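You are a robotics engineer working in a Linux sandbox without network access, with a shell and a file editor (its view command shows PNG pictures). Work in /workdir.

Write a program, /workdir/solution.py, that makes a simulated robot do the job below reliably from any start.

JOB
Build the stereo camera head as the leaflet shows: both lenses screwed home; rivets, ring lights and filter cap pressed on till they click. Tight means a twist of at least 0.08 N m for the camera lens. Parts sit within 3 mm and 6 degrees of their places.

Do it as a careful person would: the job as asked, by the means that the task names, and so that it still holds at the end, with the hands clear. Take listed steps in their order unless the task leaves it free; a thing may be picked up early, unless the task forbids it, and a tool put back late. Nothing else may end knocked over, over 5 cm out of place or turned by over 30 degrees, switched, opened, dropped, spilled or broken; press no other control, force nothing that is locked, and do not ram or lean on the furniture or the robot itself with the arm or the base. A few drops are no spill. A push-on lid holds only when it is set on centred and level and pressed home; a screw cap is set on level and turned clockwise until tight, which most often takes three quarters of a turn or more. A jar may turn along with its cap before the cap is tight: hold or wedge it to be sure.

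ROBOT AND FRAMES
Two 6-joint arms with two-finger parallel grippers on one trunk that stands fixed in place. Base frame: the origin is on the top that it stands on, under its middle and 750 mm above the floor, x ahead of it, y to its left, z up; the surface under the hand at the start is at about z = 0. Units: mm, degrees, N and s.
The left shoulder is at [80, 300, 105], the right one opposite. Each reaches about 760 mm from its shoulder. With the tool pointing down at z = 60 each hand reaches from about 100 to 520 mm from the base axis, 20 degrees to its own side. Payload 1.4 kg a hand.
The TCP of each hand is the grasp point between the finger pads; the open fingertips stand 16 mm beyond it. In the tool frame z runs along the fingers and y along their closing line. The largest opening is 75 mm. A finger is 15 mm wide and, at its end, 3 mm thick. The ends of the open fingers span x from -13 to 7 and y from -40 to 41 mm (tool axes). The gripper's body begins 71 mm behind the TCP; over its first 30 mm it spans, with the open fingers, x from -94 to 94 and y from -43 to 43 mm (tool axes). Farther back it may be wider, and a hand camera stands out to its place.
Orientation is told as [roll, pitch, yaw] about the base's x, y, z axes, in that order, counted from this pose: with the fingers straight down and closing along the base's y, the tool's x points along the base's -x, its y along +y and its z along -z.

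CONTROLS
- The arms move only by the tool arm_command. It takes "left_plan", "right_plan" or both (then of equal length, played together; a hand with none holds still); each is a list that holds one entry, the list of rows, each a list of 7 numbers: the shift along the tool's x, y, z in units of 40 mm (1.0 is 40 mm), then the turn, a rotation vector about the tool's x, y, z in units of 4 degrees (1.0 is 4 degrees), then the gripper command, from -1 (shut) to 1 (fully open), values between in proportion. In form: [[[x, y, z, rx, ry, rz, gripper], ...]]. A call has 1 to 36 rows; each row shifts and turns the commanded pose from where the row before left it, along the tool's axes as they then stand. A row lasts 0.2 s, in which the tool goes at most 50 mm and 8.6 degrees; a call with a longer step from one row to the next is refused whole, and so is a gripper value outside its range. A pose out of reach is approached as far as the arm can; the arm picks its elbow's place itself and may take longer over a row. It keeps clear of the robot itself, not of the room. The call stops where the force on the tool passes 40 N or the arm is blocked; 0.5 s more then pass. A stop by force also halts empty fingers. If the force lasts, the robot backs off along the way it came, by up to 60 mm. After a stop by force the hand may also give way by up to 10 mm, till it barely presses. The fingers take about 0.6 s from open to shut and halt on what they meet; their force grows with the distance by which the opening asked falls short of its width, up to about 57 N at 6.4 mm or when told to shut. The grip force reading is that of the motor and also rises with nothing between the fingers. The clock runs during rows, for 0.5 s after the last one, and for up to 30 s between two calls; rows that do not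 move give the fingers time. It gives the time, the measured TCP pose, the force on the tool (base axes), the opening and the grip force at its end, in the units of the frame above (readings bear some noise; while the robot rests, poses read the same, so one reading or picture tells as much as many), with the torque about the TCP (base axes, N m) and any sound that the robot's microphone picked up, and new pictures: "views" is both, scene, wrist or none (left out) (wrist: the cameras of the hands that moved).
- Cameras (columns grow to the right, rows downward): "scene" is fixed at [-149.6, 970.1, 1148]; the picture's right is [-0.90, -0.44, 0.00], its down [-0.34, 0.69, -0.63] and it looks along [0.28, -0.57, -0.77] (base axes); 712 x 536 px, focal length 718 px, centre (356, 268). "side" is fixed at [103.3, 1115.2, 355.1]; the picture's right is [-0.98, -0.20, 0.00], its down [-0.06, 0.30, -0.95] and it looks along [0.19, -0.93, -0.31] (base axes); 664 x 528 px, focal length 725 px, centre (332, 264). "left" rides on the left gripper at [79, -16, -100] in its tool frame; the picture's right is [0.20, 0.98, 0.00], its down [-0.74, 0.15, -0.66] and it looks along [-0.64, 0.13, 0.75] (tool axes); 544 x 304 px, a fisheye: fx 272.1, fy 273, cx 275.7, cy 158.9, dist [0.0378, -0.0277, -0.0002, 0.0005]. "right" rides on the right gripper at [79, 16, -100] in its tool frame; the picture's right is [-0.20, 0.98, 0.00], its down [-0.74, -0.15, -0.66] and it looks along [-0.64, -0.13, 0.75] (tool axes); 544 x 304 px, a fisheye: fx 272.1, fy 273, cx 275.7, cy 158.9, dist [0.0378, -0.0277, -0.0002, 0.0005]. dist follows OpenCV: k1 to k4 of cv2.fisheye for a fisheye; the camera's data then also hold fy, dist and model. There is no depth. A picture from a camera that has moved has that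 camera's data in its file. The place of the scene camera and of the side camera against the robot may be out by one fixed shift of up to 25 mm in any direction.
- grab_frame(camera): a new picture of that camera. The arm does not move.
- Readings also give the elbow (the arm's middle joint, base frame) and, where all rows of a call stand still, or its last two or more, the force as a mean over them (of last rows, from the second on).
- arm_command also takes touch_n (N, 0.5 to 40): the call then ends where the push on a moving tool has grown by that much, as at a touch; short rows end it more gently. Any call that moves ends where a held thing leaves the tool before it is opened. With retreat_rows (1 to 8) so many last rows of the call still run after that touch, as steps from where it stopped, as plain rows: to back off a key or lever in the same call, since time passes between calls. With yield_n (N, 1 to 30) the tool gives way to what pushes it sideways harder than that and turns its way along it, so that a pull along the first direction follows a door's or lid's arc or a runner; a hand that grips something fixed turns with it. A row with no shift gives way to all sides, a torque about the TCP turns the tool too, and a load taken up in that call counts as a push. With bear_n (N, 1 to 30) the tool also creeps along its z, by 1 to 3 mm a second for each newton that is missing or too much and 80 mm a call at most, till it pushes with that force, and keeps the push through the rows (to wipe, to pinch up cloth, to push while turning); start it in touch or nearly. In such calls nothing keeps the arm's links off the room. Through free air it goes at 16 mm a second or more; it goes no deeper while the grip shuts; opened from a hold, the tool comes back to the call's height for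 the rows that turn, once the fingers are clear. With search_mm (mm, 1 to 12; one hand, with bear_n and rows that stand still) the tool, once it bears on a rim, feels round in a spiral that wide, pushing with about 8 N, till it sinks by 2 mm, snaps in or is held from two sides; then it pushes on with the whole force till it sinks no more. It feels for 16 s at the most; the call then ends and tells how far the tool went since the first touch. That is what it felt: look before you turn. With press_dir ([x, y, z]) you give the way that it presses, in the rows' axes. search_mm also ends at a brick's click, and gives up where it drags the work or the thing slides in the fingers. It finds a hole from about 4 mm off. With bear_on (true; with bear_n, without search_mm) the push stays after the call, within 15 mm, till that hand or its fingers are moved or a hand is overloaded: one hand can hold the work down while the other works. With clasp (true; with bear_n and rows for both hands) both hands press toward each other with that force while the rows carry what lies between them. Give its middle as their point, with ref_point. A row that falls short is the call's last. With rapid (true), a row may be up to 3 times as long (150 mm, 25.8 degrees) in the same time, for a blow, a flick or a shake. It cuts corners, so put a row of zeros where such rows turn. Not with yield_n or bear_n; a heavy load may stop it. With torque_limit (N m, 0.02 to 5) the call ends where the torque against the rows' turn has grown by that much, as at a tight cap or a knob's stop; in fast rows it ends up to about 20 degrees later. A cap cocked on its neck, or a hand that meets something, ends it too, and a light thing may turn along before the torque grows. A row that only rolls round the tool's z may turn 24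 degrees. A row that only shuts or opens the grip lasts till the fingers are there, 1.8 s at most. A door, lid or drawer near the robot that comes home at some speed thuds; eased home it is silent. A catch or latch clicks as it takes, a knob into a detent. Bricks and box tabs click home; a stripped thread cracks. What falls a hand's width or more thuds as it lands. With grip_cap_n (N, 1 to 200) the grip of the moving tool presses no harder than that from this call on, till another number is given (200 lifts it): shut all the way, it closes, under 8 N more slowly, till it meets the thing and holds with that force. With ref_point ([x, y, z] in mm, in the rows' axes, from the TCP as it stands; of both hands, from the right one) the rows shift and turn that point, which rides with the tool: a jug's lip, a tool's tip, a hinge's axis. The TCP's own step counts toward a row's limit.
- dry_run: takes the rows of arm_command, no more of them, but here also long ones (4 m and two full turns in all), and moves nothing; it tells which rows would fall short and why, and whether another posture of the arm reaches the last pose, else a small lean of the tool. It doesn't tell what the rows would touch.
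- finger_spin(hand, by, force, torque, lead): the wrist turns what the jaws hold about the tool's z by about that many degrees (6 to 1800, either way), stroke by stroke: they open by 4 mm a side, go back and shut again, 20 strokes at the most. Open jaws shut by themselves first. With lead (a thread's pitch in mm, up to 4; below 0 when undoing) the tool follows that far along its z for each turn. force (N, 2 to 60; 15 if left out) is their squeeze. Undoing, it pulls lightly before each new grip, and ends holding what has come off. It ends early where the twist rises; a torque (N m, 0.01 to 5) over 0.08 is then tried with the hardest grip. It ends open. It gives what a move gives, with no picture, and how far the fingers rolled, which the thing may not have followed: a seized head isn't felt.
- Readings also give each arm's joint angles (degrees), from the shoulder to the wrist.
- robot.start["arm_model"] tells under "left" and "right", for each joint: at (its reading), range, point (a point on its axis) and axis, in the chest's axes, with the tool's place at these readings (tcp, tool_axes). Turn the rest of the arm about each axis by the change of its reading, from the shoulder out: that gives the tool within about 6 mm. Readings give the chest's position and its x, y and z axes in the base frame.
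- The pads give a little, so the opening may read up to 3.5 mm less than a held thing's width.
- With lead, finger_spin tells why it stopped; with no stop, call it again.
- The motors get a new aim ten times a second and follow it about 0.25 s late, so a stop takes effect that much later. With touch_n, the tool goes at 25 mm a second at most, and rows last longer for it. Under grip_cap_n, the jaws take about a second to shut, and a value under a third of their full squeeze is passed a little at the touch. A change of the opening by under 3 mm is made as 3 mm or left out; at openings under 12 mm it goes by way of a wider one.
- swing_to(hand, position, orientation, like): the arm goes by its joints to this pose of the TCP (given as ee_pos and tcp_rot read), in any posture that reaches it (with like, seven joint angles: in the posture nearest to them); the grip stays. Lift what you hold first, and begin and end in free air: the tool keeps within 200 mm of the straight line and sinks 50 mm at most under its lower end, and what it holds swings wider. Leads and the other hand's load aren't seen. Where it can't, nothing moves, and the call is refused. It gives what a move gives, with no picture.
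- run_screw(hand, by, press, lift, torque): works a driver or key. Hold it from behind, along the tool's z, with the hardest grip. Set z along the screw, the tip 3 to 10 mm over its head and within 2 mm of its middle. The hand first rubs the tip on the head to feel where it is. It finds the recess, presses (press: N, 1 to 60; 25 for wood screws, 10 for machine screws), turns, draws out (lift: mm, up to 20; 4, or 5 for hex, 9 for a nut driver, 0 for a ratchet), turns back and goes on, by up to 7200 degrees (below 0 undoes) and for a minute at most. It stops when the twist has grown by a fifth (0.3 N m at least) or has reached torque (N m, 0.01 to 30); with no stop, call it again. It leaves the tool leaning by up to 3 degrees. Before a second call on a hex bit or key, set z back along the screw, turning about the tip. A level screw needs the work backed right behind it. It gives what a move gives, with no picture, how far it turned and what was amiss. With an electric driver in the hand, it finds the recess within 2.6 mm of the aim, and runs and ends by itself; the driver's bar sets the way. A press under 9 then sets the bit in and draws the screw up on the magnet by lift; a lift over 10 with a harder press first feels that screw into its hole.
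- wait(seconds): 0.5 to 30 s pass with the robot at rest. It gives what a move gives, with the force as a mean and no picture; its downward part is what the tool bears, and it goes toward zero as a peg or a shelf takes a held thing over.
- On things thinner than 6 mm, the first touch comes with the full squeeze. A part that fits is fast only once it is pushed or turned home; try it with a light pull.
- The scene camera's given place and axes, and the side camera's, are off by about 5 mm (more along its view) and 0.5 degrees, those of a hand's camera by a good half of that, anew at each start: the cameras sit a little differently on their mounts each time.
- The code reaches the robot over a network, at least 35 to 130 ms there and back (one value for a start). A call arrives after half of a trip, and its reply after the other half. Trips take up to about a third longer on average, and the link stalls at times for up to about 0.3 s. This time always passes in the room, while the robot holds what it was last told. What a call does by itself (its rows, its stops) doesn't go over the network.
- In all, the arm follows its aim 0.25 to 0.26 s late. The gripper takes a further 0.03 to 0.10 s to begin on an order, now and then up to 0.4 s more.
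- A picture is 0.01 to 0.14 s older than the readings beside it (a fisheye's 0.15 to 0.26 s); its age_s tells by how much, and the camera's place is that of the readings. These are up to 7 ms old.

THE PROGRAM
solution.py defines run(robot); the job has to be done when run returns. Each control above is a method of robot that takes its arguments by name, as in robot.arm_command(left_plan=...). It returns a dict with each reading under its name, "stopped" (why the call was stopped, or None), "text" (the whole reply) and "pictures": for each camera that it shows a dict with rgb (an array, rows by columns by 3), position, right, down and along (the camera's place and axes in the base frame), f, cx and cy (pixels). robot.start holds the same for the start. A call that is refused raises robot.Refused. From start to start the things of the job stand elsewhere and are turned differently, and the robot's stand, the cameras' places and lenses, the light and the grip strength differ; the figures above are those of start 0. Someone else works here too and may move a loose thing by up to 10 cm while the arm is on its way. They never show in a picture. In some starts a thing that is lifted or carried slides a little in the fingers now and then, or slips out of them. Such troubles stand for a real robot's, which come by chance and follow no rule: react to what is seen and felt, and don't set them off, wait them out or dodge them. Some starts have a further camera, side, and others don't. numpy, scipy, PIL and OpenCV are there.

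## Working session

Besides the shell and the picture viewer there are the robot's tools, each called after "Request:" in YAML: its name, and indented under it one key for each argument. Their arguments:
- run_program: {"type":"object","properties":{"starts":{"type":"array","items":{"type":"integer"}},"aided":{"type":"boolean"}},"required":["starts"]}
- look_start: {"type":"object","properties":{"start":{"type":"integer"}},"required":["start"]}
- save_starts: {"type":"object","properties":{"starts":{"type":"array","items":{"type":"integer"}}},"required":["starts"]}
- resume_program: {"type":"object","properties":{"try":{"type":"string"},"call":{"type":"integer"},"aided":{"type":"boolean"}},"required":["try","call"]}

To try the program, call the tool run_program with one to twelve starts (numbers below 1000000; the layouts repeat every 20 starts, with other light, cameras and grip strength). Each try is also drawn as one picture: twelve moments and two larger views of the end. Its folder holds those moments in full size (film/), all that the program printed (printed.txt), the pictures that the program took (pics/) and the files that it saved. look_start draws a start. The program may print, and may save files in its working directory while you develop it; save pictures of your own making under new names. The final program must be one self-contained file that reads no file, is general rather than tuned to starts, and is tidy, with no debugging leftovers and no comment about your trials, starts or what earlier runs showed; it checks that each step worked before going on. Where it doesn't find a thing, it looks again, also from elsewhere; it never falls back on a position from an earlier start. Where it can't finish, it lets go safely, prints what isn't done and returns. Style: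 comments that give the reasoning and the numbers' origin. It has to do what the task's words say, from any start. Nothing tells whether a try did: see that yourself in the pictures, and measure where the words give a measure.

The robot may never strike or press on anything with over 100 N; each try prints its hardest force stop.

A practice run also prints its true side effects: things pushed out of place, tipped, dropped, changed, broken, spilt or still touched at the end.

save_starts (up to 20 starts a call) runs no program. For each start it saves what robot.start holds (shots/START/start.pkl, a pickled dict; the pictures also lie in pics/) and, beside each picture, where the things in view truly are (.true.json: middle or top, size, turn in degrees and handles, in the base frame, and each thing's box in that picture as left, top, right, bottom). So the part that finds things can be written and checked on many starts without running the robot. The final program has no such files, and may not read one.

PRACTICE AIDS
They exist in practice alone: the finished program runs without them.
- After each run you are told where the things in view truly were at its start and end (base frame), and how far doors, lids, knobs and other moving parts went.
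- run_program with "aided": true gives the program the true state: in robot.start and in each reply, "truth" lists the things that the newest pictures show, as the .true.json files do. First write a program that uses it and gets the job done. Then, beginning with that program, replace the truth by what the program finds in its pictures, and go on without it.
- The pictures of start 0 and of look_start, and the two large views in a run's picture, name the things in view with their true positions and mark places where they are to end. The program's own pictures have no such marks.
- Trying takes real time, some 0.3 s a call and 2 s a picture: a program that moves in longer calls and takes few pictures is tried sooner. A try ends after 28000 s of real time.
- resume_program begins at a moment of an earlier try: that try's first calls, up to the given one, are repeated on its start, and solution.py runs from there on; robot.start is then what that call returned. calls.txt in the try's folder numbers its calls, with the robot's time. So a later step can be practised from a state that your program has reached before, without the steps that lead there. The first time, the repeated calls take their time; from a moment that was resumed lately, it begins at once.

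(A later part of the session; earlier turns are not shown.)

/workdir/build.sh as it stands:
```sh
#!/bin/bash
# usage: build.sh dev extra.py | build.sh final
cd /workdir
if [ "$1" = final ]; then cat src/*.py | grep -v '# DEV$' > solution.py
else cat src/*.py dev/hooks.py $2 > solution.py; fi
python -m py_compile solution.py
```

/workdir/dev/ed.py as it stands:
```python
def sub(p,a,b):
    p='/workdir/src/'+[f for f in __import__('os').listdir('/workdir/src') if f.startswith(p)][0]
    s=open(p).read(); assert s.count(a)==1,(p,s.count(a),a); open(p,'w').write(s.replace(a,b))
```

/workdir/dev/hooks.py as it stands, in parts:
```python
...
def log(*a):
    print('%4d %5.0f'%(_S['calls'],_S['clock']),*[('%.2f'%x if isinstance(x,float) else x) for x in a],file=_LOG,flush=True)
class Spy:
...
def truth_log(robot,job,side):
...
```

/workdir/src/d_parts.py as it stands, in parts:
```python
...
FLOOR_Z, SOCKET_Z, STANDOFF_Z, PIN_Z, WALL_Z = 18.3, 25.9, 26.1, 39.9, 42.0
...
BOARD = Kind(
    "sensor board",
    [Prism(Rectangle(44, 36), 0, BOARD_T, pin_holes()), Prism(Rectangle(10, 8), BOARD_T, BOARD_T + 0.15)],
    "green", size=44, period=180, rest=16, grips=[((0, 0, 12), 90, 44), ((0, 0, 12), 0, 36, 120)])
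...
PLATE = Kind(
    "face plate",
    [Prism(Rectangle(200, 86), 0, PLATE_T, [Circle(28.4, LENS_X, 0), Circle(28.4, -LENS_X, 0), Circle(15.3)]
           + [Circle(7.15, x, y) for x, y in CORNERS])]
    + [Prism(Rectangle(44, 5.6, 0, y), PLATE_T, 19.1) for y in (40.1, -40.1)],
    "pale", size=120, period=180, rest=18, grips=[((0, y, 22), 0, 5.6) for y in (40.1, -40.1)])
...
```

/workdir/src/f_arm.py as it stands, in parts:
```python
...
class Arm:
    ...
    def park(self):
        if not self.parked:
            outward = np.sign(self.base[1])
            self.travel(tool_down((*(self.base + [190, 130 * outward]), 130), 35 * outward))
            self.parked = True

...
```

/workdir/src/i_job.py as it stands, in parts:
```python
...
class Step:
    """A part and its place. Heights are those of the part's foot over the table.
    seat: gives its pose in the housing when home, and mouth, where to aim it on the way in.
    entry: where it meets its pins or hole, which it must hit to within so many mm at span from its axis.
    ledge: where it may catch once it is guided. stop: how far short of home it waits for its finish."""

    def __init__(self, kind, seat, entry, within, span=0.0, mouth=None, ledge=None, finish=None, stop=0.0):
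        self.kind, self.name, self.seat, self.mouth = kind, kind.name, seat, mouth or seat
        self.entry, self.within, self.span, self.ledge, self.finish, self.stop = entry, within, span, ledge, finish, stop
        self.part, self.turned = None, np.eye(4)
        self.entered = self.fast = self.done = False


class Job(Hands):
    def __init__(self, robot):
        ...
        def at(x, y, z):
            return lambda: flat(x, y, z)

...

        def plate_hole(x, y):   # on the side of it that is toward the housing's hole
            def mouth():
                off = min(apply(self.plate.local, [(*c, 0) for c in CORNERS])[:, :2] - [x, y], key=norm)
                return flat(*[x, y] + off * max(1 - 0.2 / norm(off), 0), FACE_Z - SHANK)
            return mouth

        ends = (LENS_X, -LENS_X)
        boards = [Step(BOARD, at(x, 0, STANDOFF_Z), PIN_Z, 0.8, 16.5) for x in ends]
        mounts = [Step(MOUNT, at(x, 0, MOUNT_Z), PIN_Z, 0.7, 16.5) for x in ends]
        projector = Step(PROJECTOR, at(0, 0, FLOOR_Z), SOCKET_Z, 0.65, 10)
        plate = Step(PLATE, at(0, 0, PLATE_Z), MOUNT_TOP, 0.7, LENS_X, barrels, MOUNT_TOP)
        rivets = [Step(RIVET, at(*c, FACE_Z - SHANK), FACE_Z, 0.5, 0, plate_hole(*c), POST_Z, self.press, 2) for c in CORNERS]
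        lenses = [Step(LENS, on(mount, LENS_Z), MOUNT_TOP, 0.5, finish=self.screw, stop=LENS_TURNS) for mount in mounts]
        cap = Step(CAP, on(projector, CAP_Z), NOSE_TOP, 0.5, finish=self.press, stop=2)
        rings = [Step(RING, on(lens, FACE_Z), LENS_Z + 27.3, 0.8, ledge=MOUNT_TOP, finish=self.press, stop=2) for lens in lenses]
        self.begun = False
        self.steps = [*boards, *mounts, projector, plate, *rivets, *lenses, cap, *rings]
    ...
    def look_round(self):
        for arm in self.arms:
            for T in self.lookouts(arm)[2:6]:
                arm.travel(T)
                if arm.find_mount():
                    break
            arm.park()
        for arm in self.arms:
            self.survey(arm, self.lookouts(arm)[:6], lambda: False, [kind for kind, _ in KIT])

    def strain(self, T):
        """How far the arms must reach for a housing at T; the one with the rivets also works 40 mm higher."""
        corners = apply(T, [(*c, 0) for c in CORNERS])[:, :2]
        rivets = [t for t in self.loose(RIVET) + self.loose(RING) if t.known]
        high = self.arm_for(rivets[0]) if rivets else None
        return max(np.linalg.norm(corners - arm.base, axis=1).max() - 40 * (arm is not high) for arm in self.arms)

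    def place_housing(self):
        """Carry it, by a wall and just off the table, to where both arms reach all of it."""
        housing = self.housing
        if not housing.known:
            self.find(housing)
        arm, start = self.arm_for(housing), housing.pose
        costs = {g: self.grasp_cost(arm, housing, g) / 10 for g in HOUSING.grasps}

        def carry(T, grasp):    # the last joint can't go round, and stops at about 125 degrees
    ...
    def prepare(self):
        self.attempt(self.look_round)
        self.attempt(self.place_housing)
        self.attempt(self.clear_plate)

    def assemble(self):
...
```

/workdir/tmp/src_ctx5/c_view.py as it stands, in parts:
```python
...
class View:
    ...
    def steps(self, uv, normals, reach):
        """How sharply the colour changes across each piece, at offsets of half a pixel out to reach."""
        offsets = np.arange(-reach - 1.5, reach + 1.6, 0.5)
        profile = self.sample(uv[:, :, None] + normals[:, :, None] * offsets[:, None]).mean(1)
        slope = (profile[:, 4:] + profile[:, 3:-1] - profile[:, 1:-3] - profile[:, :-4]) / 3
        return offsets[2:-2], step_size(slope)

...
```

```bash
cd /workdir && cat src/b_shape.py src/c_view.py
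```

```text
# ---------------------------------------------------------------------------------------------
# Shapes. Every part is a stack of upright prisms with holes; the fingers are convex hulls.
# An edge is cut into pieces of a few mm, and each piece is looked at in SUB places.
# ---------------------------------------------------------------------------------------------

SUB = 4
PIECE = 4.0


def line_pieces(a, b, count=None):
    """Points and tangents, pieces x SUB x 3 each, of the straight edge from a to b."""
    a, b = np.asarray(a, float), np.asarray(b, float)
    count = count or max(1, round(norm(b - a) / PIECE))
    share = (np.arange(count * SUB).reshape(count, SUB, 1) + 0.5) / (count * SUB)
    points = a + share * (b - a)
    return points, np.broadcast_to((b - a) / norm(b - a), points.shape)


class Circle:
    def __init__(self, diameter, x=0.0, y=0.0):
        self.r, self.c = diameter / 2, np.array([x, y], float)

    def holds(self, p):
        return ((p[..., :2] - self.c) ** 2).sum(-1) < self.r ** 2

    def span(self, o, d):
        """From which t to which t the rays o + t d run inside."""
        o, d = o[:2] - self.c, d[:, :2]
        a, b = (d * d).sum(1) + 1e-12, d @ o
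        half = np.sqrt(np.maximum(b * b - a * (o @ o - self.r ** 2), 0))
        return (-b - half) / a, (-b + half) / a

    def rim(self, z):
        count = max(8, min(round(2 * np.pi * self.r / 2.5), 20), round(2 * np.pi * self.r / PIECE))
        a = (np.arange(count * SUB).reshape(count, SUB) + 0.5) * 2 * np.pi / (count * SUB)
        x, y, zero = np.cos(a), np.sin(a), 0 * a
        return [(np.stack([self.c[0] + self.r * x, self.c[1] + self.r * y, zero + z], -1),
                 np.stack([-y, x, zero], -1))]

    def corners(self):
        return []

    def flanks(self, eye):
        """Where the outline of the round side runs as seen from the eye."""
        v = eye[:2] - self.c
        if norm(v) < 1.05 * self.r:
            return []
        a, b = math.atan2(v[1], v[0]), math.acos(self.r / norm(v))
        return [self.c + self.r * np.array([math.cos(a + s), math.sin(a + s)]) for s in (b, -b)]


class Rectangle:
    def __init__(self, length, width, x=0.0, y=0.0):
        self.h, self.c = np.array([length, width], float) / 2, np.array([x, y], float)

    def holds(self, p):
        return (np.abs(p[..., :2] - self.c) < self.h).all(-1)

    def span(self, o, d):
        d = np.where(np.abs(d[:, :2]) < 1e-9, 1e-9, d[:, :2])
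        a, b = (self.c - self.h - o[:2]) / d, (self.c + self.h - o[:2]) / d
        return np.minimum(a, b).max(1), np.maximum(a, b).min(1)

    def rim(self, z):
        c = self.corners()
        return [line_pieces(np.r_[c[i - 1], z], np.r_[c[i], z]) for i in range(4)]

    def corners(self):
        return self.c + self.h * np.array([[1, 1], [-1, 1], [-1, -1], [1, -1]])


class Prism:
    """An outline drawn up from one height to another. weight says how far its edges are trusted."""

    def __init__(self, outline, foot, top, holes=(), weight=1.0):
        self.outline, self.foot, self.top, self.holes, self.weight = outline, foot, top, holes, weight

    def holds(self, p):
        inside = (p[..., 2] > self.foot) & (p[..., 2] < self.top) & self.outline.holds(p)
        for hole in self.holes:
            inside &= ~hole.holds(p)
        return inside

    def crossed(self, o, d, end):
        """How much of each ray, from t = 0 to end, lies in the material."""
        dz = np.where(np.abs(d[:, 2]) < 1e-9, 1e-9, d[:, 2])
        a, b = (self.foot - o[2]) / dz, (self.top - o[2]) / dz
        near, far = self.outline.span(o, d)
        near = np.maximum(np.maximum(near, np.minimum(a, b)), 0)
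        far = np.minimum(np.minimum(far, np.maximum(a, b)), end)
        length = np.maximum(far - near, 0)
        for hole in self.holes:
            a, b = hole.span(o, d)
            length = length - np.maximum(np.minimum(b, far) - np.maximum(a, near), 0)
        return length

    def shifted(self, offset):
        def carry(shape):
            other = copy.copy(shape)
            other.c = shape.c + offset[:2]
            return other
        return Prism(carry(self.outline), self.foot + offset[2], self.top + offset[2],
                     [carry(h) for h in self.holes], self.weight)


class Hull:
    """A convex solid between two rings of corners."""

    def __init__(self, first, second):
        self.rails = list(zip(first, second))


def hidden(solids, eye, points):
    """Which points the solids hide from the eye; the last 0.7 mm of a ray may graze its own edge."""
    d = points - eye
    reach = np.linalg.norm(d, axis=1)
    d = d / reach[:, None]
    covered = np.zeros(len(points), bool)
    for solid in solids:
        covered |= solid.crossed(eye, d, reach - 0.7) > 0.02
    return covered


class Body:
    """Prisms that move as one, with the edges that a picture can show of them."""

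    def __init__(self, prisms):
        self.prisms = list(prisms)
        edges = []
        for prism in self.prisms:
            for shape in (prism.outline, *prism.holes) if prism.weight else ():
                runs = shape.rim(prism.top) + shape.rim(prism.foot)
                runs += [line_pieces(np.r_[c, prism.foot], np.r_[c, prism.top]) for c in shape.corners()]
                edges += [(p, t, np.full(len(p), prism.weight)) for p, t in runs]
        points, tangents, weights = (np.concatenate(part) for part in zip(*edges))
        # Probe the four quadrants round each piece: one full is a ridge, three a groove (its
        # shade is soft, so it counts less), two or four a seam that no picture shows.
        t = tangents[:, 1]
        across = np.where(np.abs(t[:, 2:]) > 0.5, [1.0, 0, 0], np.cross(t, UP))
        over = np.cross(t, across)
        full = 0
        for a in (-0.1, 0.1):
            for b in (-0.1, 0.1):
                probe = points[:, 1] + a * across + b * over
                full = full + np.any([prism.holds(probe) for prism in self.prisms], axis=0)
        keep = full % 2 == 1
        self.edges = points[keep], tangents[keep], (weights * np.where(full == 3, 0.3, 1))[keep]

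    def seen_from(self, eye):
        """Points, tangents and weights of the pieces that the body itself doesn't hide."""
        edges = [self.edges]
        for prism in self.prisms:
            if prism.weight and isinstance(prism.outline, Circle):
                for c in prism.outline.flanks(eye):
                    p, t = line_pieces(np.r_[c, prism.foot], np.r_[c, prism.top])
                    edges.append((p, t, np.full(len(p), prism.weight)))
        points, tangents, weights = (np.concatenate(part) for part in zip(*edges))
        shown = ~hidden(self.prisms, eye, points[:, ::SUB - 1].reshape(-1, 3)).reshape(-1, 2).any(1)
        return points[shown], tangents[shown], weights[shown]


class Group:
    """Bodies that move as one, each with its pose in the group."""

    def __init__(self, members):
        self.members = members

    def seen_from(self, eye):
        edges = []
        for body, T in self.members:
            points, tangents, weights = body.seen_from(apply(inv(T), eye))
            edges.append((apply(T, points), tangents @ T[:3, :3].T, weights))
        points, tangents, weights = (np.concatenate(part) for part in zip(*edges))
        ends = points[:, ::SUB - 1].reshape(-1, 3)
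        covered = np.any([hidden(body.prisms, apply(inv(T), eye), apply(inv(T), ends)) for body, T in self.members], 0)
        shown = ~covered.reshape(-1, 2).any(1)
        return points[shown], tangents[shown], weights[shown]


class Fingers:
    """Both fingers in the tool's frame, as the hand camera's pictures show them: wedges 13 mm wide
    and 2.8 mm thick at the tip, with an upright front and a back that slopes away from the camera."""

    TIP = 16.0
    LEVELS = [(TIP, -7.0, 2.8, 2.8), (-10.7, -30.7, 7.5, 5.0), (-52.0, -68.0, 24.3, 14.0), (-66.0, -68.0, 25.5, 14.0)]
    FRONT = 5.9     # LEVELS: z, x of the back, thickness at the front and at the back

    def __init__(self, opening, margin=0.0):
        self.hulls, runs = [], []
        for side in (1, -1):
            def at(x, y, z):
                return np.array([x, side * (opening / 2 + y), z])
            rings = [[at(self.FRONT + margin, -margin, z), at(self.FRONT + margin, front + margin, z),
                      at(back - margin, -margin, z), at(back - margin, rear + margin, z)]
                     for z, back, front, rear in self.LEVELS]
            for corner in rings[0]:
                corner[2] += margin
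            self.hulls += [Hull(a, b) for a, b in zip(rings, rings[1:])]
            tip, knee, root = rings[:3]
            runs += [line_pieces(tip[0], tip[1]), line_pieces(tip[0], tip[2]), line_pieces(tip[1], knee[1]),
                     line_pieces(knee[1], (2 * root[1] + knee[1]) / 3), line_pieces(tip[2], knee[2])]
        points, tangents = (np.concatenate(part) for part in zip(*runs))
        self.edges = points, tangents, np.ones(len(points))

    def seen_from(self, eye):
        return self.edges

    def points(self):
        """Points along the corners of both fingers."""
        return np.array([a + s * (b - a) for hull in self.hulls for a, b in hull.rails for s in np.arange(6) / 6])


# ---------------------------------------------------------------------------------------------
# Pictures, and the fit of a body's edges to them.
# ---------------------------------------------------------------------------------------------

GRAIN = 1.6             # a step of fewer grey levels per pixel than this may be the picture's grain
WAYS = 8                # directions of edges that the search tells apart
BLURS = (6, 3, 1.5)     # pixels by which an edge may be missed in the search's three rounds
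# Colours are told against the white table's, which takes out light and colour cast: the
# logarithms of lightness, red over green and blue over green, and how far each strays.
COLOURS = {
    "slate": ((-1.0, -0.14, 0.16), (0.7, 0.11, 0.12)),
    "green": ((-1.15, -0.7, -0.35), (0.8, 0.42, 0.3)),
    "black": ((-2.35, -0.03, 0.05), (1.05, 0.16, 0.22)),
    "brass": ((-1.2, 0.2, -0.9), (0.9, 0.22, 0.58)),
    "pale": ((-0.1, -0.045, 0.05), (0.5, 0.045, 0.045)),
    "grey": ((-0.7, -0.05, 0.07), (0.7, 0.12, 0.15)),
    "glass": ((-1.45, -0.3, 0.5), (0.8, 0.25, 0.24)),
    "orange": ((-0.8, 0.6, -0.7), (0.8, 0.3, 0.5)),
    "purple": ((-1.2, 0.4, 0.95), (0.8, 0.35, 0.5)),
}


def step_size(slope):
    """Size of a change of colour. Hue counts double: shade and gloss hardly alter it."""
    grey = slope.mean(-1, keepdims=True)
    return np.sqrt(grey[..., 0] ** 2 + 4 * ((slope - grey) ** 2).mean(-1))


class View:
    """One picture. camera is the camera's pose (x right, y down, z along) in the working frame."""

    def __init__(self, picture, camera=None):
        self.rgb = picture["rgb"].astype(np.float32)
        self.height, self.width = self.rgb.shape[:2]
        self.f = np.array([picture["f"], picture.get("fy", picture["f"])])
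        self.c = np.array([picture["cx"], picture["cy"]])
        self.dist = picture.get("dist")
        if camera is None:
            axes = np.c_[picture["right"], picture["down"], picture["along"]]
            camera = frame(picture["position"], Rotation.from_matrix(axes).as_matrix())
        self.camera = camera
        self.blind = np.pad(np.zeros((self.height - 8, self.width - 8), bool), 4, constant_values=True)
        self.maps, self.colours = None, {}
        some = self.rgb[20:250:4, 30:-30:4].reshape(-1, 3)
        low, high = np.percentile(some.mean(1), [75, 95])   # the table, without gloss or shade
        self.white = some[(some.mean(1) >= low) & (some.mean(1) <= high)].mean(0)

    def pixels(self, p):
        """Where points given in the camera's frame show."""
        if self.dist is None:
            return p[..., :2] / np.maximum(p[..., 2:], 1e-3) * self.f + self.c
        r = np.hypot(p[..., 0], p[..., 1]) + 1e-9
        a = np.minimum(np.arctan2(r, p[..., 2]), 1.45)
        k, s = self.dist, a * a
        bent = a * (1 + s * (k[0] + s * (k[1] + s * (k[2] + s * k[3]))))
        return p[..., :2] * (bent / r)[..., None] * self.f + self.c

    def project(self, points):
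        return self.pixels(apply(inv(self.camera), points))

    def rays(self, uv):
        """Unit rays in the camera's frame."""
        m = (np.asarray(uv, float) - self.c) / self.f
        if self.dist is None:
            d = np.concatenate([m, np.ones(m.shape[:-1] + (1,))], -1)
            return d / np.linalg.norm(d, axis=-1, keepdims=True)
        bent = np.linalg.norm(m, axis=-1, keepdims=True) + 1e-9
        k, a = self.dist, bent
        for _ in range(6):
            s = a * a
            a = bent / (1 + s * (k[0] + s * (k[1] + s * (k[2] + s * k[3]))))
        return np.concatenate([m / bent * np.sin(a), np.cos(a)], -1)

    def on_plane(self, uv, z):
        d = self.rays(uv) @ self.camera[:3, :3].T
        return self.camera[:3, 3] + d * (z - self.camera[2, 3]) / np.minimum(d[..., 2:], -1e-3)

    def at(self, uv):
        """Rows and columns of the nearest pixels."""
        at = (uv + 0.5).astype(int)
        return at[..., 1].clip(0, self.height - 1), at[..., 0].clip(0, self.width - 1)

    def sample(self, uv):
        rows = uv.reshape(-1, uv.shape[-2], 2).astype(np.float32)
        return cv2.remap(self.rgb, rows, None, cv2.INTER_LINEAR, borderMode=cv2.BORDER_REPLICATE).reshape(*uv.shape[:-1], 3)

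    def shows(self, points, others=()):
        """Which points lie in the picture and behind none of the other bodies (each with its pose)."""
        shown = ~self.blind[self.at(self.project(points))]
        for body, T in others:
            shown[shown] = ~hidden(body.prisms, apply(inv(T), self.camera[:3, 3]), apply(inv(T), points[shown]))
        return shown

    def outline(self, body, T, others=()):
        """The pieces of a body at pose T that this picture shows: points, tangents and weights."""
        points, tangents, weights = body.seen_from(apply(inv(T), self.camera[:3, 3]))
        keep = self.shows(apply(T, points[:, ::SUB - 1].reshape(-1, 3)), others).reshape(-1, 2).all(1)
        return points[keep], tangents[keep], weights[keep]

    def mask(self, hulls, to_camera):
        """Go blind to where these hulls show."""
        cover = np.zeros(self.blind.shape, np.uint8)
        for hull in hulls:
            # Straight edges bend in a fisheye, so the points between the corners are drawn too.
            share = np.linspace(0, 1, 7)
            chain = [np.concatenate([a + s * (b - a) for a, b in hull.rails]).reshape(-1, 3) for s in share]
            for near, far in zip(chain, chain[1:]):
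                uv = self.pixels(apply(to_camera, np.r_[near, far]))
                cv2.fillConvexPoly(cover, cv2.convexHull(uv.round().astype(np.int32)), 1)
        self.blind |= cover > 0

    def colour(self, names):
        """How well each pixel matches any of these colours, 0 to 1."""
        if not self.colours:
            r, g, b = np.log((cv2.GaussianBlur(self.rgb, (0, 0), 1.2) + 6) / (self.white + 6)).transpose(2, 0, 1)
            tone = np.stack([(r + g + b) / 3, r - g, b - g], -1)
            for name, (middle, stray) in COLOURS.items():
                self.colours[name] = (1 / (1 + (((tone - middle) / stray) ** 2).sum(-1) ** 3)).astype(np.float32)
        return np.max([self.colours[name] for name in names], axis=0)

    def traces(self, T, points, tangents):
        """Pixels and unit normals of edge points of a body at pose T."""
        to_camera = inv(self.camera) @ T
        uv = self.pixels(apply(to_camera, points))
        along = self.pixels(apply(to_camera, points + 0.1 * tangents)) - uv
        along /= np.linalg.norm(along, axis=-1, keepdims=True) + 1e-9
        return uv, along[..., ::-1] * [-1, 1]

    def steps(self, uv, normals, reach):
        """How sharply the colour changes across each piece, at offsets of half a pixel out to reach."""
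        offsets = np.arange(-reach - 1.5, reach + 1.6, 0.5)
        profile = self.sample(uv[:, :, None] + normals[:, :, None] * offsets[:, None]).mean(1)
        slope = (profile[:, 4:] + profile[:, 3:-1] - profile[:, 1:-3] - profile[:, :-4]) / 3
        return offsets[2:-2], step_size(slope)

    def edge_maps(self):
        """For each blur and direction: how clearly an edge runs that way near each pixel, 0 to 1."""
        if self.maps is None:
            smooth = cv2.GaussianBlur(self.rgb, (0, 0), 0.9)
            dx, dy = (cv2.Sobel(smooth, cv2.CV_32F, k, 1 - k, scale=1 / 8) for k in (1, 0))
            xx, yy = step_size(dx) ** 2, step_size(dy) ** 2
            xy = (step_size(dx + dy) ** 2 - xx - yy) / 2
            size = np.sqrt(xx + yy)
            clear = np.maximum(size - 1.0, 0) / (size + 3.0)
            sharp = []
            for a in np.arange(WAYS) * np.pi / WAYS:
                c, s = math.cos(a), math.sin(a)
                sharp.append(clear * ((c * c * xx + 2 * c * s * xy + s * s * yy) / (xx + yy + 1e-6)) ** 3)
            self.maps = []
            for blur in BLURS:
                reach = np.ones((2 * int(blur / 2) + 1,) * 2, np.uint8)
                self.maps.append(np.array([cv2.GaussianBlur(cv2.dilate(m, reach), (0, 0), blur / 3) for m in sharp]))
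        return self.maps


def nearest_steps(view, uv, normals, reach):
    """For each piece the offset in pixels of the likeliest edge, and its strength (0 for none)."""
    offsets, step = view.steps(uv, normals, reach)
    middle = step[:, 1:-1]
    peak = (middle >= step[:, :-2]) & (middle > step[:, 2:]) & (middle > GRAIN)
    merit = np.where(peak, np.sqrt(middle) * np.exp(-0.5 * (offsets[1:-1] / (0.7 * reach)) ** 2), 0)
    k, rows = merit.argmax(1) + 1, np.arange(len(uv))
    a, b, c = step[rows, k - 1], step[rows, k], step[rows, k + 1]
    offset = offsets[k] + 0.25 * (a - c) / np.minimum(a - 2 * b + c, -1e-6)
    found = merit.max(1) > 0
    return np.where(found, offset, 0), np.where(found, b, 0)


class Fit:
    """A body's pose as a picture shows it. share: how much of the edges looked for was found.
    information and pull are the picture's own evidence: the curvature and slope of its cost."""

    def __init__(self, pose, share=0.0, count=0, information=np.zeros((6, 6)), pull=np.zeros(6)):
        self.pose, self.share, self.count, self.information, self.pull = pose, share, count, information, pull


def spread(shift, rise, tilt, yaw):
    """Covariance of a twist from its standard deviations in mm and degrees."""
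    return np.diag(np.square([shift, shift, rise, tilt, tilt, yaw], dtype=float))


def pixel_slopes(view, T, points):
    """How the pixels of a body's points go with a twist of the body."""
    uv = view.project(apply(T, points))
    return np.stack([(view.project(apply(moved(T, 0.01 * e), points)) - uv) / 0.01 for e in np.eye(6)], -1)


def refine(view, body, T, doubt, others=(), reaches=(3, 2, 2, 1.5), prior=None):
    """Draw a body's edges onto the picture's. doubt: covariance of its pose round prior."""
    prior = T if prior is None else prior
    stiffness = np.linalg.inv(doubt)
    for turn_no, reach in enumerate(reaches):
        if turn_no % 2 == 0:
            points, tangents, weights = view.outline(body, T, others)
            if len(points) < 6:
                return Fit(T)
            shifts = pixel_slopes(view, T, points.mean(1))
        uv, normals = view.traces(T, points, tangents)
        slopes = np.einsum("nk,nkj->nj", normals.mean(1), shifts)
        offset, strength = nearest_steps(view, uv, normals, reach)
        # A clear edge is placed to 0.5 px, counting what its neighbours share; a faint one worse.
        trust = weights * strength ** 2 / (strength ** 2 + 4.0 ** 2) / 0.5 ** 2
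        pull, twist = gap(T, prior), np.zeros(6)
        for width in (1.0, 0.6, 0.4, 0.4):
            w = trust / (1 + ((offset - slopes @ twist) / (width * reach)) ** 2) ** 2
            information = slopes.T @ (slopes * w[:, None])
            twist = np.linalg.solve(information + stiffness, slopes.T @ (w * offset) + stiffness @ pull)
        T = moved(T, twist)
    agree = strength / (strength + 1.0) * np.exp(-0.5 * ((offset - slopes @ twist) / 0.7) ** 2)
    return Fit(T, float(agree @ weights / weights.sum()), len(points), information, stiffness @ gap(prior, T))


def search(view, body, T, doubt, others=(), tries=3):
    """Find a body that may lie many pixels from T: try poses at random within the doubt, breed the
    best against ever sharper edge maps, and refine the few that differ."""
    points, tangents, weights = view.outline(body, T, others)
    if len(points) < 8:
        return Fit(T)
    random = np.random.default_rng(0)
    some = random.permutation(np.flatnonzero(weights >= 0.5 * weights.max()))[:160]
    uv, normals = (a[:, 1] for a in view.traces(T, points[some], tangents[some]))
    shifts = pixel_slopes(view, T, points[some, 1])
    slopes = np.einsum("nk,nkj->nj", normals, shifts)
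    metric, stiffness = slopes.T @ slopes / len(some), np.linalg.inv(doubt)
    way = np.round(np.arctan2(normals[:, 1], normals[:, 0]) * WAYS / np.pi).astype(int) % WAYS
    twists = random.multivariate_normal(np.zeros(6), 1.3 * doubt, 3000)
    for level, (blur, keep) in enumerate(zip(BLURS, (40, 24, 24))):
        rows, columns = view.at(uv + np.tensordot(twists, shifts, (1, 2)))
        merit = view.edge_maps()[level][way, rows, columns]
        merit = merit.mean(1) - 0.002 * ((twists @ stiffness) * twists).sum(1)
        best = []
        for twist in twists[np.argsort(-merit)[:600]]:
            # Near copies of a better pose would crowd out the other candidates.
            if len(best) < keep and all((twist - b) @ metric @ (twist - b) > (0.7 * blur) ** 2 for b in best):
                best.append(twist)
        step = np.linalg.inv(stiffness + metric / (0.45 * blur) ** 2)
        twists = (np.array(best)[:, None] + random.multivariate_normal(np.zeros(6), step, 60)).reshape(-1, 6)
    fits = [refine(view, body, moved(T, twist), doubt, others, prior=T) for twist in best[:tries]]
    return max(fits, key=lambda f: f.share * min(1, f.count / (0.6 * len(points)))
               - 0.002 * gap(T, f.pose) @ stiffness @ gap(T, f.pose))


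def tint(view, kind, poses, others=(), gloss=()):
    """Three measures, 0 to 1, for a thing at each pose: how well the colours on it suit, how well
    its own colour sets it off from the ground, and the share of its top that the picture shows."""
    def colours(points, names):
        at = np.einsum("pij,nj->pni", poses[:, :3, :3], points) + poses[:, None, :3, 3]
        shown = view.shows(at.reshape(-1, 3), others).reshape(at.shape[:2])
        return view.colour(names)[view.at(view.project(at))], shown

    def mean(values, shown, guess):
        return ((values * shown).sum(1) + guess) / (shown.sum(1) + 1)

    on, shown = colours(kind.spots, [*kind.colours, *gloss])
    # Its side hides the ground on one side of it or the air beside its top on the other.
    low, low_shown = colours(np.c_[kind.margin, np.zeros(len(kind.margin))], kind.colours[:1])
    high, high_shown = colours(np.c_[kind.margin, np.full(len(kind.margin), kind.height)], kind.colours[:1])
    key = np.minimum(mean(*colours(kind.spots, kind.colours[:1]), 0) / 0.3, 1)
    return mean(on, shown, 0.3), key * (1 - mean(np.minimum(low, high), low_shown & high_shown, 0.5)), shown.mean(1)


def scan(view, kind, centre, radius, z):
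    """Poses of an upright thing at this height within radius of the centre whose colours suit, best first."""
    steps = np.arange(-radius, radius + 1, kind.size / 8)
    places = np.array([(centre[0] + x, centre[1] + y, z) for x in steps for y in steps if math.hypot(x, y) <= radius])
    # Only places that are near enough to be made out, and have the thing's colour nearby, are tried.
    near = cv2.dilate(view.colour(kind.colours[:1]) * ~view.blind, np.ones((kind.size // 2 + 1,) * 2, np.uint8))
    tops = places + kind.spots[:, 2].mean() * UP
    uv = view.project(tops)
    likely = (near[view.at(uv)] > 0.5) & (np.abs(uv - view.c) < view.c + kind.size / 4).all(1)
    places = places[likely & (np.linalg.norm(tops - view.camera[:3, 3], axis=1) < 260 + 1.5 * kind.size)]
    if not len(places):
        return []
    merits, poses = [], []
    for yaw in range(0, kind.period or 1, 15):
        batch = np.tile(flat(yaw=yaw), (len(places), 1, 1))
        batch[:, :3, 3] = places
        suit, apart, shown = tint(view, kind, batch)
        merits.append(suit * apart * np.minimum(shown / 0.5, 1))
        poses.append(batch)
    merits, poses = np.concatenate(merits), np.concatenate(poses)
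    best = []
    while merits.max() > 0.4 and len(best) < 6:
        best.append(poses[merits.argmax()])
        merits = merits * (np.linalg.norm(poses[:, :2, 3] - best[-1][:2, 3], axis=1) > min(0.8 * kind.size, 60))
    return best
```

```bash
cd /workdir; grep -v ' share ' runs/022_start6/log.txt | tail -60 | cut -c1-200
```

```text
 312   477 seen [ 0.25 -0.05  7.23 -0.76 -0.46 -0.28]
 314   480 hover 0.26 [ 0.05 -0.03  2.02 -0.08 -0.03  0.07]
 315   482 dipped [-0.    0.73 -0.3   0.41  0.37 -0.23] [-0.17, 0.62, 0.43]
 315   482 SETBACK the sensor board won't go in
 316   484 seat cost 5.48 -69.11
 319   486 STATE over 0 wall 887.55 cpu 29.55
 323   494 hover 1.35 [ 0.02 -1.61  2.3  -0.2   0.14  0.02]
 327   502 hover 1.01 [ 0.23  0.83  1.15  0.31  0.14 -0.01]
 331   510 hover 0.08 [ 0.07 -0.28  1.69  0.11  0.02 -0.09]
 332   512 dipped [-0.41  0.42 -2.34  0.82  0.4  -0.49] [-0.27, 0.63, 0.14]
 333   514 sunk 24.60 [ 0.56  0.34  6.63 -0.34 -0.47  0.  ] level 32.74 [0.59, -1.25, 3.82]
 334   514 seen [-0.36  0.5   6.75 -0.23 -0.17 -0.28]
 336   517 hover 1.82 [ 1.75 -1.12  1.53 -0.41 -0.08  0.28]
 340   525 hover 0.57 [ 0.66 -0.05  3.11 -0.11 -0.08 -0.03]
 341   527 dipped [ 0.06  0.97 -1.91  0.66  0.43 -0.02] [-0.49, 1.17, 0.09]
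 342   529 sunk 24.60 [ 0.94 -0.32  6.93 -0.11 -0.08 -0.03] level 33.04 [1.27, -1.81, 5.69]
 343   529 seen [ 0.58  0.15  7.19 -0.25 -0.14 -0.05]
 347   537 hover 1.36 [ 1.11 -2.1   2.71 -0.21 -0.31 -0.03]
 351   545 hover 0.45 [ 0.73 -0.87  1.8   0.   -0.03 -0.05]
 352   547 dipped [ 0.78 -0.08 -1.33  0.57 -0.13 -0.26] [-0.01, 0.86, 0.14]
 353   549 sunk 24.60 [ 1.12 -0.66  6.92 -0.11 -0.29 -0.16] level 33.02 [1.54, -2.18, 6.93]
 354   549 seen [ 0.81 -0.02  7.09  0.05 -0.3  -0.3 ]
 358   557 hover 1.00 [ 0.46 -0.72  1.29  0.1   0.26  0.22]
 362   565 hover 0.91 [0.92 0.94 1.01 0.04 0.08 0.01]
 364   568 hover 0.18 [ 0.36  0.16  1.17 -0.13 -0.11 -0.02]
 365   570 dipped [ 0.61  0.53 -2.06  0.55  0.35 -0.31] [0.16, 0.55, -0.44]
 366   572 sunk 24.60 [ 0.46 -0.44  6.39 -0.19 -0.25 -0.32] level 32.49 [0.92, -1.49, 4.16]
 367   572 seen [ 0.17 -0.1   6.58 -0.35 -0.25 -0.35]
 371   580 hover 1.26 [ 0.65 -1.3   1.06  0.13 -0.01  0.07]
 373   583 hover 0.55 [-0.07 -0.13  2.47 -0.16  0.27 -0.08]
 374   585 dipped [-0.46  1.2  -1.96  0.69  0.28 -0.28] [-1.02, 1.28, -0.39]
 375   587 sunk 24.60 [ 0.3   0.04  6.36  0.46 -0.24 -0.3 ] level 32.46 [0.67, -2.27, 7.53]
 376   587 seen [-0.06  0.35  6.69  0.54 -0.12 -0.45]
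 380   595 hover 0.48 [ 0.99 -0.48  1.17  0.16 -0.32 -0.09]
 381   597 dipped [ 0.62  0.22 -3.56  0.92  0.19 -0.18] [-0.89, 1.54, -0.22]
 382   599 sunk 24.60 [ 0.37 -0.39  7.32 -0.25 -0.38 -0.18] level 33.42 [1.96, -1.69, 4.5]
 383   599 seen [ 0.63  0.13  7.31 -0.18 -0.46 -0.21]
 385   602 hover 1.02 [-0.34 -1.04  1.97  0.01  0.26  0.04]
 389   610 hover 1.08 [0.41 0.89 1.66 0.33 0.11 0.17]
 393   618 hover 0.22 [-0.34  0.34  1.14 -0.03  0.12 -0.05]
 394   620 dipped [-0.71  0.84 -3.39  0.68  0.49 -0.34] [-0.73, 1.76, -0.43]
 395   622 sunk 24.60 [ 0.36 -0.45  6.58 -0.46 -0.16 -0.25] level 32.68 [0.74, -2.0, 5.82]
 396   622 seen [ 0.15 -0.22  6.99 -0.48  0.01 -0.49]
 396   622 SETBACK the sensor board won't go in
 396   622 Traceback (most recent call last):
  File "solution.py", line 1926, in run
    job.prepare(); job.assemble(); log('ALL DONE'); print('ALL DONE')
                   ~~~~~~~~~~~~^^
  File "solution.py", line 1856, in assemble
    self.attempt(self.fit, step)
    ~~~~~~~~~~~~^^^^^^^^^^^^^^^^
  File "solution.py", line 1840, in attempt
    return action(*arguments)
  File "solution.py", line 1798, in fit
    self.insert(arm, step)
    ~~~~~~~~~~~^^^^^^^^^^^
  File "solution.py", line 1709, in insert
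    raise Setback(f"the {step.name} won't go in")
<run_path>.Setback: the sensor board won't go in
```

```bash
cd /workdir && cat dev/ed.py && python - <<'E'
exec(open('dev/ed.py').read())
sub('i_','''        boards = [Step(BOARD, at(x, 0, STANDOFF_Z), PIN_Z, 0.8, 16.5) for x in ends]
''','''        # The fingers reach below a board and get no deeper into the housing: it slides down the pins by itself.
        boards = [Step(BOARD, at(x, 0, STANDOFF_Z), PIN_Z, 0.8, 16.5, stop=8.5) for x in ends]
''')
sub('i_','''stop: how far short of home it waits for its finish."""''','''stop: how far short of home it is lowered."""''')
sub('i_','''        for arm in self.arms:
            arm.park()
''','''        for arm in self.arms:
            arm.park()

    def give_up(self):
        """Put back what the hands hold, and get clear. One thing that fails doesn't hold up the rest."""
        self.begun = False
        for action in (self.recover, self.recover, *(arm.park for arm in self.arms)):
            try:
                action()
            except Setback as why:
                print("While clearing up:", why)
        print("Not done:", ", ".join(step.name for step in self.steps if not step.done) or "parking the arms")


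def run(robot):
    job = Job(robot)
    try:
        job.prepare()
        job.assemble()
        print("The camera head is built.")
    except Setback as why:
        print("Giving up:", why)
        job.give_up()
''') if open('src/i_job.py').read().count('''        for arm in self.arms:
            arm.park()
''')==1 else print('multi')
E
tail -42 src/i_job.py
```

```text
def sub(p,a,b):
    p='/workdir/src/'+[f for f in __import__('os').listdir('/workdir/src') if f.startswith(p)][0]
    s=open(p).read(); assert s.count(a)==1,(p,s.count(a),a); open(p,'w').write(s.replace(a,b))
                if left < TRIES - 1:
                    self.recover()
                return action(*arguments)
            except Setback as why:
                log('SETBACK', why)  # DEV
                if not left:
                    raise

    def prepare(self):
        self.attempt(self.look_round)
        self.attempt(self.place_housing)
        self.attempt(self.clear_plate)

    def assemble(self):
        self.begun = True
        for step in self.steps:
            if not step.done:
                checkpoint(self, 'before')  # DEV
                self.attempt(self.fit, step)
        for arm in self.arms:
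            arm.park()

    def give_up(self):
        """Put back what the hands hold, and get clear. One thing that fails doesn't hold up the rest."""
        self.begun = False
        for action in (self.recover, self.recover, *(arm.park for arm in self.arms)):
            try:
                action()
            except Setback as why:
                print("While clearing up:", why)
        print("Not done:", ", ".join(step.name for step in self.steps if not step.done) or "parking the arms")


def run(robot):
    job = Job(robot)
    try:
        job.prepare()
        job.assemble()
        print("The camera head is built.")
    except Setback as why:
        print("Giving up:", why)
        job.give_up()
```

```bash
cd /workdir && cat > dev/x9.py <<'E'
class X(Job):
    def inspect(s,arm,step):
        try: Job.inspect(s,arm,step)
        finally:
            if 'truth' in arm.robot.start and (step.kind is PLATE or step is s.steps[9] or step is s.steps[-1]): truth_log(arm.robot,s,arm.side)
def run(robot):
    robot=Spy(robot); job=X(robot)
    try:
        job.prepare(); job.assemble(); log('ALL DONE'); print('ALL DONE')
    except Setback as why:
        log(traceback.format_exc()); print('Giving up:',why); job.give_up()
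    except Exception: log(traceback.format_exc()); print('CRASH')
E
./build.sh dev dev/x9.py
```

```text
(no output)
```

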